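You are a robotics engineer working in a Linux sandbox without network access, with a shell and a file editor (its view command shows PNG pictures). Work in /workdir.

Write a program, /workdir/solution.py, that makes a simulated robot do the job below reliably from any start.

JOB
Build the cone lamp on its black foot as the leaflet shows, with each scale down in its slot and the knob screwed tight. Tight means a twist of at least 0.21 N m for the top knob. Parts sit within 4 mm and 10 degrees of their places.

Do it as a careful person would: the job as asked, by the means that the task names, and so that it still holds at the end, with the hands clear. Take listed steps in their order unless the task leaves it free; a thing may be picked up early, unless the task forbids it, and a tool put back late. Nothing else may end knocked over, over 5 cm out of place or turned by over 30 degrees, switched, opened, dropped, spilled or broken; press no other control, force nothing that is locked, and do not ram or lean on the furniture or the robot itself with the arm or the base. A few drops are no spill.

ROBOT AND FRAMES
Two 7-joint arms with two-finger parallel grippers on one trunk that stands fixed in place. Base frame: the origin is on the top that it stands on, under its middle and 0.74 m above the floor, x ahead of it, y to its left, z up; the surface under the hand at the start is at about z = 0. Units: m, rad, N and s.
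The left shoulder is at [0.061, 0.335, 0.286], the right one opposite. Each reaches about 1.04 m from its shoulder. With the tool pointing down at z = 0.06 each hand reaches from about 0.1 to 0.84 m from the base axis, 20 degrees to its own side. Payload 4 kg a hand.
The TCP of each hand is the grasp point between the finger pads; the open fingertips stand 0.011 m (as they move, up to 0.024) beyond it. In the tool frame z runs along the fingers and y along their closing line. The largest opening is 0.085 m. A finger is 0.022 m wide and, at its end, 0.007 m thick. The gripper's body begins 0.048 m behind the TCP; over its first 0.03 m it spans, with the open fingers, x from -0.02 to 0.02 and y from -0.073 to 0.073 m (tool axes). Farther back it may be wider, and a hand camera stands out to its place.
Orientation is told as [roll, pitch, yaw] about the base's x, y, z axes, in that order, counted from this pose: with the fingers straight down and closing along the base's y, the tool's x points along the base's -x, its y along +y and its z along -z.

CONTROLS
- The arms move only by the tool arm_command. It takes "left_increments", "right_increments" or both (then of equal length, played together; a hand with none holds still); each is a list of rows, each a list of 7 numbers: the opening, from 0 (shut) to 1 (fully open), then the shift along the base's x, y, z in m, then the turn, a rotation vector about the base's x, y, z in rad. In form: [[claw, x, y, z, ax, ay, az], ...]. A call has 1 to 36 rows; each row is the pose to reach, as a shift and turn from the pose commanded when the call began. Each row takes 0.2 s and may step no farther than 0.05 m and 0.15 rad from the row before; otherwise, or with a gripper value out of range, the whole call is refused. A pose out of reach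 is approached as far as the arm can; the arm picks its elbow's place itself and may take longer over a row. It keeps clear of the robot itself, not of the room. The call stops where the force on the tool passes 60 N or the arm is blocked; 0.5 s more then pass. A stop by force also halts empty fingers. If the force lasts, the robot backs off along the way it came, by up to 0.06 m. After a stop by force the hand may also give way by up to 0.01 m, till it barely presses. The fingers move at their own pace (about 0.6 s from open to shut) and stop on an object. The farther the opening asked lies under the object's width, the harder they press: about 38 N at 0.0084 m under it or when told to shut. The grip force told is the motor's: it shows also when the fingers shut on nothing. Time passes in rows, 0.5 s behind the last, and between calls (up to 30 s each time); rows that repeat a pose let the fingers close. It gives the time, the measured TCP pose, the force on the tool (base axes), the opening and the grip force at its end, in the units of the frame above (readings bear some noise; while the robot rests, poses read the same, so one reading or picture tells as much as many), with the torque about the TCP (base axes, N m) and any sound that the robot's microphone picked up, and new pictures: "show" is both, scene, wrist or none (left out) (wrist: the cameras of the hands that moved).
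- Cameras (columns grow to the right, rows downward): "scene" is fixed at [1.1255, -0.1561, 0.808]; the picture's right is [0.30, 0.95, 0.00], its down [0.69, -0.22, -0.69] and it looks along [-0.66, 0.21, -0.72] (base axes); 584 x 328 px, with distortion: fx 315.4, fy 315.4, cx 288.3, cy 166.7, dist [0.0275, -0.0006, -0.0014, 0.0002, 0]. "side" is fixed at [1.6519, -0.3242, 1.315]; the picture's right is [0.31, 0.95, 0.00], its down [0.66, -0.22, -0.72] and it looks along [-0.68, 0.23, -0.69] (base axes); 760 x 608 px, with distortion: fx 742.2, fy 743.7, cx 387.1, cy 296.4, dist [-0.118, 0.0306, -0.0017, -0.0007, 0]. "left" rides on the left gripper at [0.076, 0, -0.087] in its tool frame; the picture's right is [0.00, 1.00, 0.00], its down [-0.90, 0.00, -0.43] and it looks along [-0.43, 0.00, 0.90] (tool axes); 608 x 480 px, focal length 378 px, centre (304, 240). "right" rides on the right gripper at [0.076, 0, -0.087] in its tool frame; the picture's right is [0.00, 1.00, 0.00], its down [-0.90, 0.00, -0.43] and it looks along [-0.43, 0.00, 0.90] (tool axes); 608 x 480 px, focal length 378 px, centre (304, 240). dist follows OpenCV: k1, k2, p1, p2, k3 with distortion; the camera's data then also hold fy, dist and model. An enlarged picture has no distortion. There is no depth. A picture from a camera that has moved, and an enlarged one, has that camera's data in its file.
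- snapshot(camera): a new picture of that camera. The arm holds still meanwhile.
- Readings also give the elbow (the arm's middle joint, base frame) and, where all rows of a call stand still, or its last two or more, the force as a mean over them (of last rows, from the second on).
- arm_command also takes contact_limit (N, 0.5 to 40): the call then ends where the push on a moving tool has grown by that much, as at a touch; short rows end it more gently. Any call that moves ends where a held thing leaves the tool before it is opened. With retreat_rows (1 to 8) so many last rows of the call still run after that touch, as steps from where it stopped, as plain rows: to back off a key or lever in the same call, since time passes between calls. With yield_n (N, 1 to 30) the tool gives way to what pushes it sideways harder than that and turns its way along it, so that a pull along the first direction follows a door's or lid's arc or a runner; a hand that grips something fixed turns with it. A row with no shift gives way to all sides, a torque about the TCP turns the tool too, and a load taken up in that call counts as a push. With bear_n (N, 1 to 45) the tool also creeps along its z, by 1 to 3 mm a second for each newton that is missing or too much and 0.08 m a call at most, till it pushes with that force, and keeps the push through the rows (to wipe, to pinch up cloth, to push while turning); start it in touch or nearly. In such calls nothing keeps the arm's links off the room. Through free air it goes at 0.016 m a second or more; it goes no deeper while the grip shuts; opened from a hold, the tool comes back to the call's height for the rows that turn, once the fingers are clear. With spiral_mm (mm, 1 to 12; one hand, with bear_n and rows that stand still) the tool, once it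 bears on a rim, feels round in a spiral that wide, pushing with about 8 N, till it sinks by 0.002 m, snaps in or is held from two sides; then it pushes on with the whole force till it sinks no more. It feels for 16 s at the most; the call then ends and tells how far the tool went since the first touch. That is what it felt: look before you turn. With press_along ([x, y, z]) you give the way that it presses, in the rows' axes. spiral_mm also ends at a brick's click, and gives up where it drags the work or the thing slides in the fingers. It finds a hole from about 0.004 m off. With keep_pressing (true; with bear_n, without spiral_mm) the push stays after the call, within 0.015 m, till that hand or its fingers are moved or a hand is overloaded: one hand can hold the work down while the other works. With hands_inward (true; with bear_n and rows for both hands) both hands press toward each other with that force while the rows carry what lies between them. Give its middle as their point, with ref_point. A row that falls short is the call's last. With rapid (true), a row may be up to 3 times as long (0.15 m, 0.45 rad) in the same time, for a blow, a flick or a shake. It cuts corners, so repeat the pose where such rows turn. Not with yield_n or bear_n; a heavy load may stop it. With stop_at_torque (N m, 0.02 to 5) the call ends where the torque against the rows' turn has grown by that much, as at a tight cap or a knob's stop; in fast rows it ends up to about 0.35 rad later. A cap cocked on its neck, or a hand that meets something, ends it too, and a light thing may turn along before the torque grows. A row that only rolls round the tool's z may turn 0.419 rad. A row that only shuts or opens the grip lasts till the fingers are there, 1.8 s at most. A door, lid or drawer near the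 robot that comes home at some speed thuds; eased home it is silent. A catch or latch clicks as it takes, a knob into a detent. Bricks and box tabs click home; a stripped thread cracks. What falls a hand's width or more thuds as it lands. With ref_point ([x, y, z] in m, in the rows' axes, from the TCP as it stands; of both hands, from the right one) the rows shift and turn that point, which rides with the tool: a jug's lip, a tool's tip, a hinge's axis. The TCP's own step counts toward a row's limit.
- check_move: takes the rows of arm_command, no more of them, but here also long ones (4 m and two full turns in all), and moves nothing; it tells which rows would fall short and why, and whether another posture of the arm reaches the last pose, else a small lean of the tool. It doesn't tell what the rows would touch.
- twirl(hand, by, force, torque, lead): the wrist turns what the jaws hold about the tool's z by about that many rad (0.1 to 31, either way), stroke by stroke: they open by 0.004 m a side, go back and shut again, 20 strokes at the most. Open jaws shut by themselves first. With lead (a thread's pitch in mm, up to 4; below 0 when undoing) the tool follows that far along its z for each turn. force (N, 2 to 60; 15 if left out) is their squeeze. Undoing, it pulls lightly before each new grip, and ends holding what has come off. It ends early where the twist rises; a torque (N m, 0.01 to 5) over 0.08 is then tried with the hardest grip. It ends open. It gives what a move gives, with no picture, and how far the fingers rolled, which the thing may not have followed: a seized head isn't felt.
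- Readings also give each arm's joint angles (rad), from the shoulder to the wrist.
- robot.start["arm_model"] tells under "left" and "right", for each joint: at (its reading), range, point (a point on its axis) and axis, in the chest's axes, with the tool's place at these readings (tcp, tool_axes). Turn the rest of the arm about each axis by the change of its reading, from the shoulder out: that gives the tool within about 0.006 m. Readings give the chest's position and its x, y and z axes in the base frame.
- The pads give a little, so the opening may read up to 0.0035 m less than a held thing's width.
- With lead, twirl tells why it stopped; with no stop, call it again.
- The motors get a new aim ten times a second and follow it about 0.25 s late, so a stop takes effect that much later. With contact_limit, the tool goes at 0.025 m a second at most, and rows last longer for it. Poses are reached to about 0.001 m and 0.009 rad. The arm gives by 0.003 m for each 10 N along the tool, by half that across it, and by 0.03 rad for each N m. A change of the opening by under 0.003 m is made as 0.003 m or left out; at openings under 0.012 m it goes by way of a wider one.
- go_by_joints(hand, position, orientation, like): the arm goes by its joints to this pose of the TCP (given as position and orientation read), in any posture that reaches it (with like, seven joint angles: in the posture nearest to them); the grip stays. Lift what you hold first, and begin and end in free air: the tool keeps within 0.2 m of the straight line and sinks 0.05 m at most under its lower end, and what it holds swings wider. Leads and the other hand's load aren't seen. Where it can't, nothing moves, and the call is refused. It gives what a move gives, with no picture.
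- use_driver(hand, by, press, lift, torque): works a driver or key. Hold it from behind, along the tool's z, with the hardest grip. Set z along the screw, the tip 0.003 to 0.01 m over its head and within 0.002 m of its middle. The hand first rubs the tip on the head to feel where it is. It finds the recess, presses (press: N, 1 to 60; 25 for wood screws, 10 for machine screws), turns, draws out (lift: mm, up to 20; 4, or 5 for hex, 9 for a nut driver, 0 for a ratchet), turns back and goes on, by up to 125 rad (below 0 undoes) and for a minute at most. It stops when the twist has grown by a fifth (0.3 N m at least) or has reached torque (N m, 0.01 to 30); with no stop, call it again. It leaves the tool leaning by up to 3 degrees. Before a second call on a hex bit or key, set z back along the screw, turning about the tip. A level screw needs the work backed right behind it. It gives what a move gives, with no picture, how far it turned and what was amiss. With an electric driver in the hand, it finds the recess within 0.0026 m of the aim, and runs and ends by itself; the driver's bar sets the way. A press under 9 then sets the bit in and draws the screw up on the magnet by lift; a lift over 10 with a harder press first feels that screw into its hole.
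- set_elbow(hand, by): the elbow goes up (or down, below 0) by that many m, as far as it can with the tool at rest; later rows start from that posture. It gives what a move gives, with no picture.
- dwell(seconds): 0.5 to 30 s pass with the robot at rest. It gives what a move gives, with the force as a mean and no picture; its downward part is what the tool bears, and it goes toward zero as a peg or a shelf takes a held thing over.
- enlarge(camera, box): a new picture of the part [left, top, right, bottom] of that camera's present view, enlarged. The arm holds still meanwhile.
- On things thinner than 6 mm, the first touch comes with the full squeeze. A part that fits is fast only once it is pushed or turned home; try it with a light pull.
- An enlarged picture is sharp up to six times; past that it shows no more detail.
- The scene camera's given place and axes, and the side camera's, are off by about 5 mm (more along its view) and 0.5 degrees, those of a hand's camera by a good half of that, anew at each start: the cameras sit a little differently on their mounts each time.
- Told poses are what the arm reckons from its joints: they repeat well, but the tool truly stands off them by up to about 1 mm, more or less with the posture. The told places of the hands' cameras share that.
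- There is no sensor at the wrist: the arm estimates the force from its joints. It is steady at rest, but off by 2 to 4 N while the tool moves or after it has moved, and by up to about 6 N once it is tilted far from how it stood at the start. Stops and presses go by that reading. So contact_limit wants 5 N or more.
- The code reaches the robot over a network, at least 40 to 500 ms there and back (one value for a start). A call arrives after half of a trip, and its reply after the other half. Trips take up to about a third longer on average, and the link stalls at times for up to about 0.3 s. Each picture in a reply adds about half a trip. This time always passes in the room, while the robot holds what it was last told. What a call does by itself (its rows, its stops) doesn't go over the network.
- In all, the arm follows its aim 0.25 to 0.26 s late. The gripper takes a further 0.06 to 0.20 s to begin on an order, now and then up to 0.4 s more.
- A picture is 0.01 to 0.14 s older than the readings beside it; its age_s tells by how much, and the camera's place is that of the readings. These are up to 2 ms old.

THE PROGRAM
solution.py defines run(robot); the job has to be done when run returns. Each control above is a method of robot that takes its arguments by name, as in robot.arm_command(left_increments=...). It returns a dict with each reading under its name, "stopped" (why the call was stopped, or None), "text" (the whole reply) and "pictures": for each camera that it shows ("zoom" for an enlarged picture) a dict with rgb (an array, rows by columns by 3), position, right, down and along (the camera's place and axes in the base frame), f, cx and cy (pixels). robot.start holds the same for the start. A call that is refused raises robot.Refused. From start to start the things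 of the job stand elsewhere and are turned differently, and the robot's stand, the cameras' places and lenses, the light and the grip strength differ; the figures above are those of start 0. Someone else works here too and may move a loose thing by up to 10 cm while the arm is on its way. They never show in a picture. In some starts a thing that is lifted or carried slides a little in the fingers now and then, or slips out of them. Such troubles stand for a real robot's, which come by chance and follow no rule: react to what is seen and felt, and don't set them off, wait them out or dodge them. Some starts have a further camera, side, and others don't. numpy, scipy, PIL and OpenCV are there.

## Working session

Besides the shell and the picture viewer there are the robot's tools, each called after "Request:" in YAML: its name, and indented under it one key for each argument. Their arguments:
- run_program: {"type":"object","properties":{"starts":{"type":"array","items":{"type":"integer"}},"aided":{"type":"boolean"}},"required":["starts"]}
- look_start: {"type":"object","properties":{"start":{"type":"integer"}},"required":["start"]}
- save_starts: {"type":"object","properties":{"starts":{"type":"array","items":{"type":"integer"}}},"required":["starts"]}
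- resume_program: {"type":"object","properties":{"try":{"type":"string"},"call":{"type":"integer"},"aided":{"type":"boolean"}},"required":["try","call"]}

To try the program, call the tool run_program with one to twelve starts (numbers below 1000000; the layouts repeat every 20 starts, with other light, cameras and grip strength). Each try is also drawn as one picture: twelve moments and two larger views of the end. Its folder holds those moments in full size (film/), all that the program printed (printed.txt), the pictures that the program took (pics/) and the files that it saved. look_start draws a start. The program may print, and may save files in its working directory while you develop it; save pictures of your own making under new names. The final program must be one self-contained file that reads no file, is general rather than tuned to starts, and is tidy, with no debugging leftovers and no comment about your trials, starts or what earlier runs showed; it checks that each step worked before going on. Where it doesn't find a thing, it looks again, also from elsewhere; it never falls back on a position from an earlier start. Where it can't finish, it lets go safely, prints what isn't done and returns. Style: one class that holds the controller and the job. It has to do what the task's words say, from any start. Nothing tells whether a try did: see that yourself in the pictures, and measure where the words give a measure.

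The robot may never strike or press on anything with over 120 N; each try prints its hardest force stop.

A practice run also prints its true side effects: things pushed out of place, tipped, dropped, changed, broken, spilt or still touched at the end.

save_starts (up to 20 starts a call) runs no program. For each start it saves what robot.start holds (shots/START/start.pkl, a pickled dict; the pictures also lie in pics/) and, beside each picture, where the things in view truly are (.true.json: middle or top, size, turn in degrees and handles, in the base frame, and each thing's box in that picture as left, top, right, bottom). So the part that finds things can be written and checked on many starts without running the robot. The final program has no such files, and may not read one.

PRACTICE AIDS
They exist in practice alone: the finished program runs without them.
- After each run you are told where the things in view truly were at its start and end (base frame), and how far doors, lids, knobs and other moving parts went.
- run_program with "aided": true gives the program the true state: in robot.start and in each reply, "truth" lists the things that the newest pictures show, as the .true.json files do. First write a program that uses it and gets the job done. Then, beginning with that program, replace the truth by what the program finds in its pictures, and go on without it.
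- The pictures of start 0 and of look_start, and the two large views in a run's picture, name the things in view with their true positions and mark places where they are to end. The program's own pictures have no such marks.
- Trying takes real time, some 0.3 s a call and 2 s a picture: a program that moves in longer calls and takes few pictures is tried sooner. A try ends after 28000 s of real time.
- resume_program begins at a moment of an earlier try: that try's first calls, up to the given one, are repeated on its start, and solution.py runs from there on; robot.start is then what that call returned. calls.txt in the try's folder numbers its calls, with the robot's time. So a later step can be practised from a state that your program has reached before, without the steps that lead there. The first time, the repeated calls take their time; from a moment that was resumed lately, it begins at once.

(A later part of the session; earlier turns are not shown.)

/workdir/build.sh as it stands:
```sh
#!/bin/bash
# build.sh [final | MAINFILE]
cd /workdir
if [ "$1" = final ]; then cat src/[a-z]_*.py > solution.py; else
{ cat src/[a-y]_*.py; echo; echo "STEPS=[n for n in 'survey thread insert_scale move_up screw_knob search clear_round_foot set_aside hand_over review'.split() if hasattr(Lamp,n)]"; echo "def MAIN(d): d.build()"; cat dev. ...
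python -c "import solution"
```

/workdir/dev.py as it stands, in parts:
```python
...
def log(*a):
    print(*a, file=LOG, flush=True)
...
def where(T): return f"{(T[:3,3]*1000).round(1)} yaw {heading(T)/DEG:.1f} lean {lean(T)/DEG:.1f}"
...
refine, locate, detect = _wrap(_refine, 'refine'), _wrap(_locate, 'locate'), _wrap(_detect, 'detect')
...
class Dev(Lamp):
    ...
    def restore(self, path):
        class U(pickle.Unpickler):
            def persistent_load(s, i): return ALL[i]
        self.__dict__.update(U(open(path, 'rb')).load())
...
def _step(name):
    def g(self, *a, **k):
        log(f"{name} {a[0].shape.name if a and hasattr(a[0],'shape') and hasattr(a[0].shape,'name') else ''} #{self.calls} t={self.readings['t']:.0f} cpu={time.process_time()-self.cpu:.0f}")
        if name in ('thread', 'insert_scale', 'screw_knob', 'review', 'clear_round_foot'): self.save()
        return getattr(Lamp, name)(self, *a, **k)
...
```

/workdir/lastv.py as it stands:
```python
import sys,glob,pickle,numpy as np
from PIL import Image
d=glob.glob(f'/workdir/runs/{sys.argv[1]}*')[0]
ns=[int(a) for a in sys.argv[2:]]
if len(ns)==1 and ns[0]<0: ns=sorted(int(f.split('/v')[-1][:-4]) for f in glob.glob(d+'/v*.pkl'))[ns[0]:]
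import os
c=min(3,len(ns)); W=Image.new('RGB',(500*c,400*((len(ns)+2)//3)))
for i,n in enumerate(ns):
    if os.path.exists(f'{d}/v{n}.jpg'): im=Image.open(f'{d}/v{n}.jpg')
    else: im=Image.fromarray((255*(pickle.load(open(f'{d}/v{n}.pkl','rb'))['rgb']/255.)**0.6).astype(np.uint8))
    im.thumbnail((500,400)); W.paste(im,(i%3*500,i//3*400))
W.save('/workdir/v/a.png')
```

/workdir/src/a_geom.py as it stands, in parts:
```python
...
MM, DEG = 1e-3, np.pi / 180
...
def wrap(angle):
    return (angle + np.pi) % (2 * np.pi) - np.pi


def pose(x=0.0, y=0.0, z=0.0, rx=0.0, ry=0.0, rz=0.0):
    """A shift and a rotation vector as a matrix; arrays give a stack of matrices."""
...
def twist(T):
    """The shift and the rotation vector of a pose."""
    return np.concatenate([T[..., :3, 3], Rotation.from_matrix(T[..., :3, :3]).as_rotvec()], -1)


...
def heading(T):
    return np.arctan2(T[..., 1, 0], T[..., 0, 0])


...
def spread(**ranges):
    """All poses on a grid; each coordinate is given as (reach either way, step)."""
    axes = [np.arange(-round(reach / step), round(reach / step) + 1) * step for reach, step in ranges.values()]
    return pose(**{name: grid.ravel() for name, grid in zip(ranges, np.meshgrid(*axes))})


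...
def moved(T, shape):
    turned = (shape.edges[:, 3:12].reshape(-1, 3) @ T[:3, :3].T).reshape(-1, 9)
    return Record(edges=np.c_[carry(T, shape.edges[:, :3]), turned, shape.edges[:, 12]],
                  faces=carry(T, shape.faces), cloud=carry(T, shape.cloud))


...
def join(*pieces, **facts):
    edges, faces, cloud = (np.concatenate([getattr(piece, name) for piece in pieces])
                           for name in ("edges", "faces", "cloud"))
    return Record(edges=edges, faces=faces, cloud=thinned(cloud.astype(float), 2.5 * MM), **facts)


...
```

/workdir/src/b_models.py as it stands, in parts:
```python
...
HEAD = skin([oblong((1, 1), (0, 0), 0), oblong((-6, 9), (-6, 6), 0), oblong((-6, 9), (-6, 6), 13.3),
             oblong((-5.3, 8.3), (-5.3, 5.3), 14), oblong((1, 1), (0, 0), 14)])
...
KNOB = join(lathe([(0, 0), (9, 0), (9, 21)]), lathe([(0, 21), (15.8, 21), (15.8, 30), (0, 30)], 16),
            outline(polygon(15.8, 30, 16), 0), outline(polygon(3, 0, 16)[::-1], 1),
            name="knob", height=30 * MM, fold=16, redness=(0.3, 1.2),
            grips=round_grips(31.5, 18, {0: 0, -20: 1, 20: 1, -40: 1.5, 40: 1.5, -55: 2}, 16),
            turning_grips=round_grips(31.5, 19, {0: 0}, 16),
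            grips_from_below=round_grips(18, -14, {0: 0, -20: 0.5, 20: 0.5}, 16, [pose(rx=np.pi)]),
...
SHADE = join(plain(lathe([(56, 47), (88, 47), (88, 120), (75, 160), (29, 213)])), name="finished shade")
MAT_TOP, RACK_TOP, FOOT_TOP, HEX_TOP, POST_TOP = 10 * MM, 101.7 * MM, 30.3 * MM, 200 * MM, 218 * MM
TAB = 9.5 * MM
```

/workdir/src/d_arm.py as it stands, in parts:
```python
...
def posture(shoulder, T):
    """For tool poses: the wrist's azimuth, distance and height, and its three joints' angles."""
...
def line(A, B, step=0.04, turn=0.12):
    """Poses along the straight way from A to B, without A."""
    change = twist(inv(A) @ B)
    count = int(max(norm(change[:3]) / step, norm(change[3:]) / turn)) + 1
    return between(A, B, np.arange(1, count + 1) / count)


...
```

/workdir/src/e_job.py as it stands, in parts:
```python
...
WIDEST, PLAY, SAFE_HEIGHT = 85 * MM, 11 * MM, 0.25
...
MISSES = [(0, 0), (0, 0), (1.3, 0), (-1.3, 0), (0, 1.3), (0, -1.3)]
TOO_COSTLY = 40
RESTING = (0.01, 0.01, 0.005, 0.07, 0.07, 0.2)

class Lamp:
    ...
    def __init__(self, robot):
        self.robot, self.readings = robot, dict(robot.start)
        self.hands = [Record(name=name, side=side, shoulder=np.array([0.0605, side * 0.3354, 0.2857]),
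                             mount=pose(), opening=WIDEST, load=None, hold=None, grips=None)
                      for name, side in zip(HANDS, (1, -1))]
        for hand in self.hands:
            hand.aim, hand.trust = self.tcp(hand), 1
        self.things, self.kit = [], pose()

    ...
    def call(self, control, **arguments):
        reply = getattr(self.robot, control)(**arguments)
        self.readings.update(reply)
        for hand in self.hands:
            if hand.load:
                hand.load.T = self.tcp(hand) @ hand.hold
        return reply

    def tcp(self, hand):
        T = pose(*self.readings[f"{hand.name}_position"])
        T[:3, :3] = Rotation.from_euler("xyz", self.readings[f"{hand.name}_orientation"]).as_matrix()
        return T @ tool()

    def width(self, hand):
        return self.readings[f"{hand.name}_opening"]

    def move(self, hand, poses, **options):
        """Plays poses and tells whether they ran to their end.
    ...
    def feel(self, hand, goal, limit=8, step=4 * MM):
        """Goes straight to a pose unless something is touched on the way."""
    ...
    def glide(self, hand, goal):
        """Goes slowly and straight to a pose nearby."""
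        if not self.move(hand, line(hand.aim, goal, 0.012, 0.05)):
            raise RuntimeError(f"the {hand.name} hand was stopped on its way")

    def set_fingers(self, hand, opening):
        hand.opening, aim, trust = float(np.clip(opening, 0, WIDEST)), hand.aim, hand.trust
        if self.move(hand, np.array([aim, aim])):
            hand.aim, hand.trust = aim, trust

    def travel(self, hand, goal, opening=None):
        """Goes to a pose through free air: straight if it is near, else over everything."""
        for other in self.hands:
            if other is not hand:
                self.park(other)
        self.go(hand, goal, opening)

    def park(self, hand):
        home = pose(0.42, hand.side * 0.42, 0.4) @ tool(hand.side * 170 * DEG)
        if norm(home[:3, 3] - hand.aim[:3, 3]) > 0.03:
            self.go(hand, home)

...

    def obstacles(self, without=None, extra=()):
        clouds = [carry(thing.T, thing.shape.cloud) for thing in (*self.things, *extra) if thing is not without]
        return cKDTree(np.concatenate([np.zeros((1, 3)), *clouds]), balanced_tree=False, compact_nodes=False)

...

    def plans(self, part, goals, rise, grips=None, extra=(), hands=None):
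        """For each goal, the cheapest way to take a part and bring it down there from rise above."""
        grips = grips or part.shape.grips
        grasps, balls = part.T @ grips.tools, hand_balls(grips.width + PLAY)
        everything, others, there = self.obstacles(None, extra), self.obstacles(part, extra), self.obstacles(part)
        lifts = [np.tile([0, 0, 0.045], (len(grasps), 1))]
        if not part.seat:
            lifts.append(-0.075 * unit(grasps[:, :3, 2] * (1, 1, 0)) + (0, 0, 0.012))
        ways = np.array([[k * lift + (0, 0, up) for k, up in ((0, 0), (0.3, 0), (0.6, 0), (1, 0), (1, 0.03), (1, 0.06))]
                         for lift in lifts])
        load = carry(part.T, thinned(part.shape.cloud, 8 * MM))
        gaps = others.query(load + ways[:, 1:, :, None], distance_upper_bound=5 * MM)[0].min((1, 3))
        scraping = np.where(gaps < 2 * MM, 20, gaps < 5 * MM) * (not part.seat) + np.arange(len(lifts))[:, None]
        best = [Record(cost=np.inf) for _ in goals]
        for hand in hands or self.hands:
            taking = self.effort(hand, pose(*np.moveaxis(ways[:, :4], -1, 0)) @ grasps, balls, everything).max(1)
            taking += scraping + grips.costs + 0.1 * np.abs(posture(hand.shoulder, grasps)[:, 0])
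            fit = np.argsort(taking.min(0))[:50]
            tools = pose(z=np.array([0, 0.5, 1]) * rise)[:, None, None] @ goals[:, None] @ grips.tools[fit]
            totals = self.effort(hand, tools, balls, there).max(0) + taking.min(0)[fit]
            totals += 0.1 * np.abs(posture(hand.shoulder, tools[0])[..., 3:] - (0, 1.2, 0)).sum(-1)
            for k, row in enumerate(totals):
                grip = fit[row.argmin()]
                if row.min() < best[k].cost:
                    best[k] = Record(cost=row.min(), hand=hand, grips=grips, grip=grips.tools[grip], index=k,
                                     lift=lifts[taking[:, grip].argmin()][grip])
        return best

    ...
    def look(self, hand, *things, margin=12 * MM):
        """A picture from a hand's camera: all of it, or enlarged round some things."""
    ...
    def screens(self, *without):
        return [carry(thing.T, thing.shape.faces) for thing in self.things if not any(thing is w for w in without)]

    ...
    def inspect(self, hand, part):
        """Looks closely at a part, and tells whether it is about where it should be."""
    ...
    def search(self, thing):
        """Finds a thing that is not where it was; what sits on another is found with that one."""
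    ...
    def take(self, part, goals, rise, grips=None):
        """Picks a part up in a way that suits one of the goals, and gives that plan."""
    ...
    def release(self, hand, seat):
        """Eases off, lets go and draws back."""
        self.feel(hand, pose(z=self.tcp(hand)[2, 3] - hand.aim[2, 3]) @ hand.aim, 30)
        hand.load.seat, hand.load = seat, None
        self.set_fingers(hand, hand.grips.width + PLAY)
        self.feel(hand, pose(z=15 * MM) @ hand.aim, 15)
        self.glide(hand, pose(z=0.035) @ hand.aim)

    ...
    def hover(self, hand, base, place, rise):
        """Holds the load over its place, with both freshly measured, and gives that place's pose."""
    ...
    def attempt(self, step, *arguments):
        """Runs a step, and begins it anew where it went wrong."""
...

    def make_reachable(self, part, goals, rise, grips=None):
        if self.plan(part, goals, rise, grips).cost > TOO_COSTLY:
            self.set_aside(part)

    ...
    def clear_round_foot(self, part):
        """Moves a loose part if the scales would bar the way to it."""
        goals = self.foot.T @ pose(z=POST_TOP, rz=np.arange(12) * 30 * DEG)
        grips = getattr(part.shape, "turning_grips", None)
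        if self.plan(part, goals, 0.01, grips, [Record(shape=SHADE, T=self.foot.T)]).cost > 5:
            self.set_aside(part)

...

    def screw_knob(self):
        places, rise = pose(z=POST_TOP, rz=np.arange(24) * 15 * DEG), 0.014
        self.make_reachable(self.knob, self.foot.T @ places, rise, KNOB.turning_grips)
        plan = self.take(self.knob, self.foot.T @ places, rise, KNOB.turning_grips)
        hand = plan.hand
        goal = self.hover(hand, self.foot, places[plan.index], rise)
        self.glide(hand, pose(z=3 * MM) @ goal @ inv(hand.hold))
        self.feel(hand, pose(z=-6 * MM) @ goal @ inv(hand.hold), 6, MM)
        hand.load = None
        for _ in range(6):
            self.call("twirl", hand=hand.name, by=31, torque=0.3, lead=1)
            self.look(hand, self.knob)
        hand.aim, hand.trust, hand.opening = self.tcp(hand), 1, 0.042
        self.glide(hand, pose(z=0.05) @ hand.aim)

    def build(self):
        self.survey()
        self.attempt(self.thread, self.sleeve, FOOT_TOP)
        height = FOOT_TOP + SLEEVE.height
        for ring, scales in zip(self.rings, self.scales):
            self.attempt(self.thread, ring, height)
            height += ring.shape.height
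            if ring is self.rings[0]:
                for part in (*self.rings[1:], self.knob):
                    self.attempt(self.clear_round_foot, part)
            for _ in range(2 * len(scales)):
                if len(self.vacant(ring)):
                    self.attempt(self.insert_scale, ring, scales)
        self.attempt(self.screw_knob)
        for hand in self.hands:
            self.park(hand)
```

View /workdir/v/a.png

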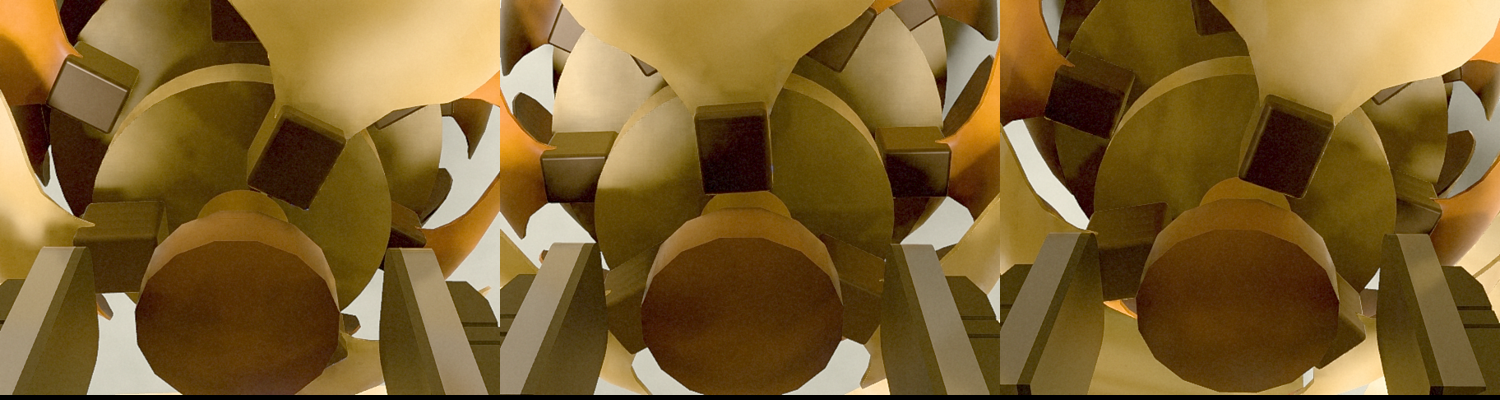

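```bash
cd /workdir
cat > x1.py <<'E'
def MAIN(d):
    d.restore('/workdir/runs/020_start0/state557.pkl'); d.calls = 566
    self = d; hand = self.hands[1]; hand.load = None; hand.aim = self.tcp(hand); hand.opening = 0.046
    self.knob.T = self.foot.T @ pose(z=0.2); 
    self.glide(hand, pose(z=0.03) @ hand.aim)
    log(self.inspect(hand, self.knob), where(self.knob.T), where(self.foot.T), where(self.rings[2].T))
    k0 = self.knob.T
    grips = KNOB.turning_grips
    G = k0 @ grips.tools
    g = G[np.argmin(np.abs(posture(hand.shoulder, G)[:, 5] + 0.5))]
    self.glide(hand, pose(z=0.03) @ g); self.glide(hand, g)
    def st(tag):
        T = self.tcp(hand)
        log(f"  {tag}: cmd {wrap(heading(g)-heading(hand.aim))/DEG:.1f} turned {wrap(heading(g)-heading(T))/DEG:.1f} F {np.array(self.readings[hand.name+'_force'])} M {np.array(self.readings[hand.name+'_wrist_torque'])*100} w {self.width(hand)*1000:.1f} t {self.readings['t']:.0f}")
    # baseline in free air
    for a in (-0.3, -0.2, -0.1, 0):
        self.move(hand, np.array([g @ pose(rz=a - 0.0)]) if a > -0.3 else line(hand.aim, g @ pose(rz=a), 0.01, 0.1), contact_limit=30); st('free')
    self.set_fingers(hand, 0.0); st('shut')
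    for k in range(1, 25):
        self.move(hand, np.array([g @ pose(rz=k * 0.025)]), contact_limit=30); st('turn')
        if k % 6 == 0:
            v = self.look(hand, self.rings[2])
            top = self.rings[2]; shape = join(top.shape, *(moved(s, HEAD) for s in top.shape.slots), name='ring')
            f = locate(shape, top.T, [v], top.T @ spread(x=(3*MM, MM), y=(3*MM, MM), rz=(0.6, 0.02)), (0.002,0.002,0.0004,0.002,0.002,0.1), MM, self.screens(top))
            f = refine(KNOB, pose(*k0[:3,3], rz=heading(k0) - k*0.025), [v], (0.002,0.002,0.002,0.002,0.002,0.2), MM)
        if self.readings[hand.name+'_wrist_torque'][2] > 1.3: break
E
./build.sh x1.py
```

```text
(no output)
```

Request:
resume_program:
  try: "022_start0"
  call: 566

```text
start 0: the program ran to its end; ended at 1247 s after 38 calls; force stops 0; side effects: lamp knob is still touched; picture: runs/023_start0/film.png
truly, at the start (base frame, m): light sleeve middle [0.453, 0.088, 0.052], turned -139.0 degrees; large lamp ring middle [0.622, -0.077, 0.029], turned 141.0 degrees; large veneer scale middle [0.743, -0.135, 0.069], turned 135.0 degrees; large veneer scale middle [0.673, -0.206, 0.069], turned 135.0 degrees; large veneer scale middle [0.602, -0.277, 0.069], turned 135.0 degrees; large veneer scale middle [0.791, -0.183, 0.069], turned -45.0 degrees; large veneer scale middle [0.72, -0.253, 0.069], turned -45.0 degrees; large veneer scale middle [0.65, -0.324, 0.069], turned -45.0 degrees; medium lamp ring middle [0.482, -0.194, 0.027], turned -125.0 degrees; medium veneer scale middle [0.28, 0.328, 0.078], turned 135.0 degrees; medium veneer scale middle [0.209, 0.258, 0.078], turned 135.0 degrees; medium veneer scale middle [0.138, 0.187, 0.078], turned 135.0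 degrees; medium veneer scale middle [0.335, 0.273, 0.078], turned -45.0 degrees; medium veneer scale middle [0.265, 0.202, 0.078], turned -45.0 degrees; medium veneer scale middle [0.194, 0.131, 0.078], turned -45.0 degrees; small lamp ring middle [0.545, 0.146, 0.014], turned -18.0 degrees
truly, at the end (base frame, m): large lamp ring middle [0.438, -0.028, 0.134], turned -165.0 degrees; large veneer scale middle [0.484, -0.073, 0.092], turned -45.0 degrees; large veneer scale middle [0.422, -0.09, 0.092], turned -105.0 degrees; large veneer scale middle [0.394, 0.016, 0.092], turned 135.0 degrees; large veneer scale middle [0.5, -0.012, 0.092], turned 15.0 degrees; large veneer scale middle [0.455, 0.033, 0.092], turned 76.0 degrees; medium lamp ring middle [0.439, -0.028, 0.171], turned -168.0 degrees; medium veneer scale middle [0.383, -0.01, 0.141], turned 162.0 degrees; medium veneer scale middle [0.451, -0.086, 0.141], turned -78.0 degrees; medium veneer scale middle [0.395, -0.068, 0.141], turned -138.0 degrees; medium veneer scale middle [0.495, -0.047, 0.141], turned -18.0 degrees; medium veneer scale middle [0.427, 0.029, 0.141], turned 101.0 degrees; medium veneer scale middle [0.483, 0.011, 0.141], turned 41.0 degrees; small lamp ring middle [0.438, -0.028, 0.194], turned 73.0 degrees; small veneer scale middle [0.469, -0.061, 0.186], turned -47.0 degrees; small veneer scale middle [0.452, 0.014, 0.186], turned 73.0 degrees
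```

```bash
cd /workdir; cat runs/023*/log.txt | cut -c1-400
```

```text
    locate knob v84 [ 1.2  0.2  0.4 -0.1  0.5  7.8] share 0.78 n 122
True [438.4 -28.1 200.4] yaw -7.2 lean 0.5 [437.2 -28.    0. ] yaw -15.0 lean 0.0 [437.2 -28.  190.1] yaw -164.2 lean 0.0
  free: cmd -17.2 turned -17.4 F [ 0.1  0.3 -0.5] M [ 6. -2. 15.] w 46.7 t 1216
  free: cmd -11.5 turned -11.4 F [ 0.  -0.4 -0.9] M [ 9.  0. 11.] w 46.7 t 1217
  free: cmd -5.7 turned -5.7 F [ 0.1 -0.4  0.1] M [ 8.  7. 11.] w 46.7 t 1218
  free: cmd 0.0 turned -0.1 F [-0.1 -0.5  1.2] M [6. 0. 3.] w 46.7 t 1219
  shut: cmd 0.0 turned -0.2 F [-1.8  0.7  1.7] M [ 4.  7. -1.] w 31.7 t 1220
  turn: cmd 1.4 turned 0.6 F [-1.8 -0.3  2.1] M [11. 10. 35.] w 31.7 t 1221
  turn: cmd 2.9 turned 1.9 F [ 0.6 -0.4  1.4] M [ 8. 25. 42.] w 31.7 t 1222
  turn: cmd 4.3 turned 3.4 F [1.2 0.  0.8] M [-11.  18.  48.] w 31.7 t 1223
  turn: cmd 5.7 turned 4.9 F [1.3 0.1 0.8] M [-9. 20. 48.] w 31.7 t 1224
  turn: cmd 7.2 turned 6.3 F [ 1.2 -0.3  1.4] M [-4. 23. 50.] w 31.7 t 1225
  turn: cmd 8.6 turned 7.7 F [ 1.3 -0.3  0.4] M [-7. 23. 53.] w 31.7 t 1226
    locate ring v85 [-0.5 -0.  -0.1  0.  -0.  -2.5] share 0.62 n 91
    refine knob v85 [-0.8  0.1 -0.6 -0.   0.   4.2] share 0.76 n 120
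  turn: cmd 10.0 turned 9.1 F [ 2.  -0.4  0. ] M [-13.  31.  54.] w 31.7 t 1228
  turn: cmd 11.5 turned 10.4 F [ 2.1 -0.6  0.3] M [-14.  32.  57.] w 31.7 t 1229
  turn: cmd 12.9 turned 11.7 F [ 2.4 -0.4  0.2] M [-10.  34.  60.] w 31.7 t 1230
  turn: cmd 14.3 turned 13.2 F [2.5 0.  0.1] M [-11.  35.  69.] w 31.7 t 1231
  turn: cmd 15.8 turned 14.5 F [ 2.1 -0.1  0. ] M [-2. 28. 67.] w 31.7 t 1232
  turn: cmd 17.2 turned 16.1 F [ 1.6  0.1 -0.3] M [-12.  14.  72.] w 31.7 t 1233
    locate ring v86 [-0.5 -0.1 -0.1  0.  -0.  -3.1] share 0.64 n 92
    refine knob v86 [-0.9  0.1 -0.5 -0.   0.   4.9] share 0.76 n 119
  turn: cmd 18.6 turned 17.3 F [ 1.2  0.3 -0.4] M [-3. 21. 61.] w 31.7 t 1235
  turn: cmd 20.1 turned 18.7 F [ 1.7  0.4 -0.5] M [-12.  26.  69.] w 31.7 t 1236
  turn: cmd 21.5 turned 20.1 F [ 1.5  0.7 -0.4] M [-13.  23.  70.] w 31.7 t 1237
  turn: cmd 22.9 turned 21.9 F [ 1.8  1.1 -0.5] M [-12.  21.  49.] w 31.7 t 1238
  turn: cmd 24.4 turned 23.4 F [ 2.3  0.3 -0.6] M [-5. 32. 41.] w 32.0 t 1239
  turn: cmd 25.8 turned 24.8 F [ 2.2  0.3 -0.3] M [-5. 25. 42.] w 32.0 t 1240
    locate ring v87 [-0.4  0.1 -0.1  0.  -0.  -3.8] share 0.65 n 87
    refine knob v87 [-0.8 -0.3 -0.4 -0.   0.   8.4] share 0.74 n 125
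  turn: cmd 27.2 turned 26.3 F [ 1.8  0.3 -0.7] M [-7. 23. 45.] w 32.0 t 1242
  turn: cmd 28.6 turned 27.7 F [ 2.   0.1 -0.4] M [-8. 33. 39.] w 32.0 t 1242
  turn: cmd 30.1 turned 29.0 F [ 2.1  0.  -0.3] M [-6. 36. 43.] w 32.0 t 1244
  turn: cmd 31.5 turned 30.4 F [ 2.1 -0.2 -0.3] M [-1. 37. 42.] w 32.0 t 1245
  turn: cmd 32.9 turned 32.1 F [ 1.6 -0.3  0.1] M [ 1. 37. 35.] w 32.0 t 1246
  turn: cmd 34.4 turned 33.8 F [ 1.5 -0.9  0.3] M [13. 33. 25.] w 32.0 t 1247
    locate ring v88 [-0.5  0.1 -0.1  0.  -0.  -3.9] share 0.63 n 87
    refine knob v88 [-0.6 -0.2 -0.3 -0.1  0.  -7.7] share 0.74 n 128
end #604 t=1247 cpu=1
```

```bash
cd /workdir
python - <<'E'
p='src/e_job.py'; s=open(p).read()
old=s[s.index('    def screw_knob(self):'):s.index('    def build(self):')]
new='''    def set_knob(self):
        """Slips the knob over the stud, down to where the thread begins."""
        places, rise = pose(z=THREAD_TOP, rz=np.arange(16) * 22.5 * DEG), POST_TOP + 0.014 - THREAD_TOP
        self.make_reachable(self.knob, self.foot.T @ places, rise)
        plan = self.take(self.knob, self.foot.T @ places, rise)
        hand = plan.hand
        for _ in range(4):
            final = self.hover(hand, self.foot, places[plan.index], rise) @ inv(hand.hold)
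            self.glide(hand, pose(z=rise - 0.011) @ final)
            self.feel(hand, pose(z=-2 * MM) @ final, 7, 2 * MM)
            if self.knob.T[2, 3] > THREAD_TOP + 3 * MM:
                self.move(hand, np.array([hand.aim] * 3), bear_n=8, spiral_mm=3, press_along=[0, 0, -1])
            if self.knob.T[2, 3] < THREAD_TOP + 3 * MM:
                return self.release(hand, self.foot)
            self.feel(hand, pose(z=rise) @ final, 30)
        raise RuntimeError("the knob doesn't go over the stud")

    def tighten_knob(self):
        """Turns the knob down until it is seen on its seat and has taken the twist."""
        grips, tight = KNOB.turning_grips, False
        for _ in range(8):
            upright = pose(*self.knob.T[:3, 3])
            plan = self.plan(Record(shape=KNOB, T=upright, seat=self.foot), upright[None], 0.03, grips,
                             without=self.knob)
            hand = plan.hand
            self.travel(hand, pose(z=0.03) @ upright @ plan.grip, grips.width + PLAY)
            if not self.inspect(hand, self.knob):
                self.search(self.foot)
                continue
            if tight and self.knob.T[2, 3] < HEX_TOP + 2 * MM:
                return
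            self.glide(hand, pose(*self.knob.T[:3, 3]) @ plan.grip)
            reply = self.call("twirl", hand=hand.name, by=25, torque=TWIST, lead=1)
            tight = "torque asked for" in (reply["stopped"] or "")
            hand.aim, hand.trust, hand.opening = self.tcp(hand), 1, max(self.width(hand), grips.width + PLAY)
            self.knob.T = pose(z=max(hand.aim[2, 3] - (self.knob.T @ plan.grip)[2, 3], HEX_TOP - self.knob.T[2, 3])) @ self.knob.T
            self.glide(hand, pose(z=0.03) @ hand.aim @ pose(rz=-0.2 * reply[f"{hand.name}_joint angles"][6]))
        raise RuntimeError("the knob is not tight")

'''
new=new.replace('''            upright = pose(*self.knob.T[:3, 3])
            plan = self.plan(Record(shape=KNOB, T=upright, seat=self.foot), upright[None], 0.03, grips,
                             without=self.knob)
            hand = plan.hand
            self.travel(hand, pose(z=0.03) @ upright @ plan.grip, grips.width + PLAY)
''','''            self.knob.T = pose(*self.knob.T[:3, 3], rz=heading(self.knob.T))
            plan = self.plan(self.knob, self.knob.T[None], 0.03, grips)
            hand, grip = plan.hand, pose(rz=heading(self.knob.T)) @ plan.grip
            self.travel(hand, pose(z=0.03) @ self.knob.T @ plan.grip, grips.width + PLAY)
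''').replace('''            self.glide(hand, pose(*self.knob.T[:3, 3]) @ plan.grip)
''','''            self.glide(hand, pose(*self.knob.T[:3, 3]) @ grip)
''').replace('''            self.knob.T = pose(z=max(hand.aim[2, 3] - (self.knob.T @ plan.grip)[2, 3], HEX_TOP - self.knob.T[2, 3])) @ self.knob.T
''','''            self.knob.T[2, 3] = max(hand.aim[2, 3] - grip[2, 3], HEX_TOP)
''')
s=s.replace(old,new)
s=s.replace('''        self.attempt(self.screw_knob)
''','''        self.attempt(self.set_knob)
        self.attempt(self.tighten_knob)
''')
s=s.replace('TOO_COSTLY = 40\n','TOO_COSTLY, TWIST = 40, 0.35\n')
s=s.replace('''        grips = getattr(part.shape, "turning_grips", None)
        if self.plan(part, goals, 0.01, grips, [Record(shape=SHADE, T=self.foot.T)]).cost > 5:''','''        if self.plan(part, goals, 0.01, extra=[Record(shape=SHADE, T=self.foot.T)]).cost > 5:''')
s=s.replace('''    def make_reachable(self, part, goals, rise, grips=None):
        if self.plan(part, goals, rise, grips).cost''','''    def make_reachable(self, part, goals, rise):
        if self.plan(part, goals, rise).cost''')
s=s.replace(', extra=(), hands=None):',', extra=()):').replace('for hand in hands or self.hands:','for hand in self.hands:')
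open(p,'w').write(s)
p='src/b_models.py'; s=open(p).read()
s=s.replace('TAB = 9.5 * MM','THREAD_TOP, TAB = 205.5 * MM, 9.5 * MM')
open(p,'w').write(s)
E
sed -i "s/screw_knob search/set_knob tighten_knob search/" build.sh; sed -i "s/'screw_knob', 'review'/'set_knob', 'tighten_knob', 'review'/" dev.py
cat > x1.py <<'E'
def MAIN(d):
    d.restore('/workdir/runs/019_start0/state539.pkl'); d.calls = 539
    d.attempt(d.set_knob); d.attempt(d.tighten_knob)
    for hand in d.hands: d.park(hand)
E
./build.sh; grep -n "def plans" -A3 src/e_job.py; nproc; free -g | head -2
```

```text
150:    def plans(self, part, goals, rise, grips=None, extra=()):
151-        """For each goal, the cheapest way to take a part and bring it down there from rise above."""
152-        grips = grips or part.shape.grips
153-        grasps, balls = part.T @ grips.tools, hand_balls(grips.width + PLAY)
2
               total        used        free      shared  buff/cache   available
Mem:               3           0           3           0           0           3
```

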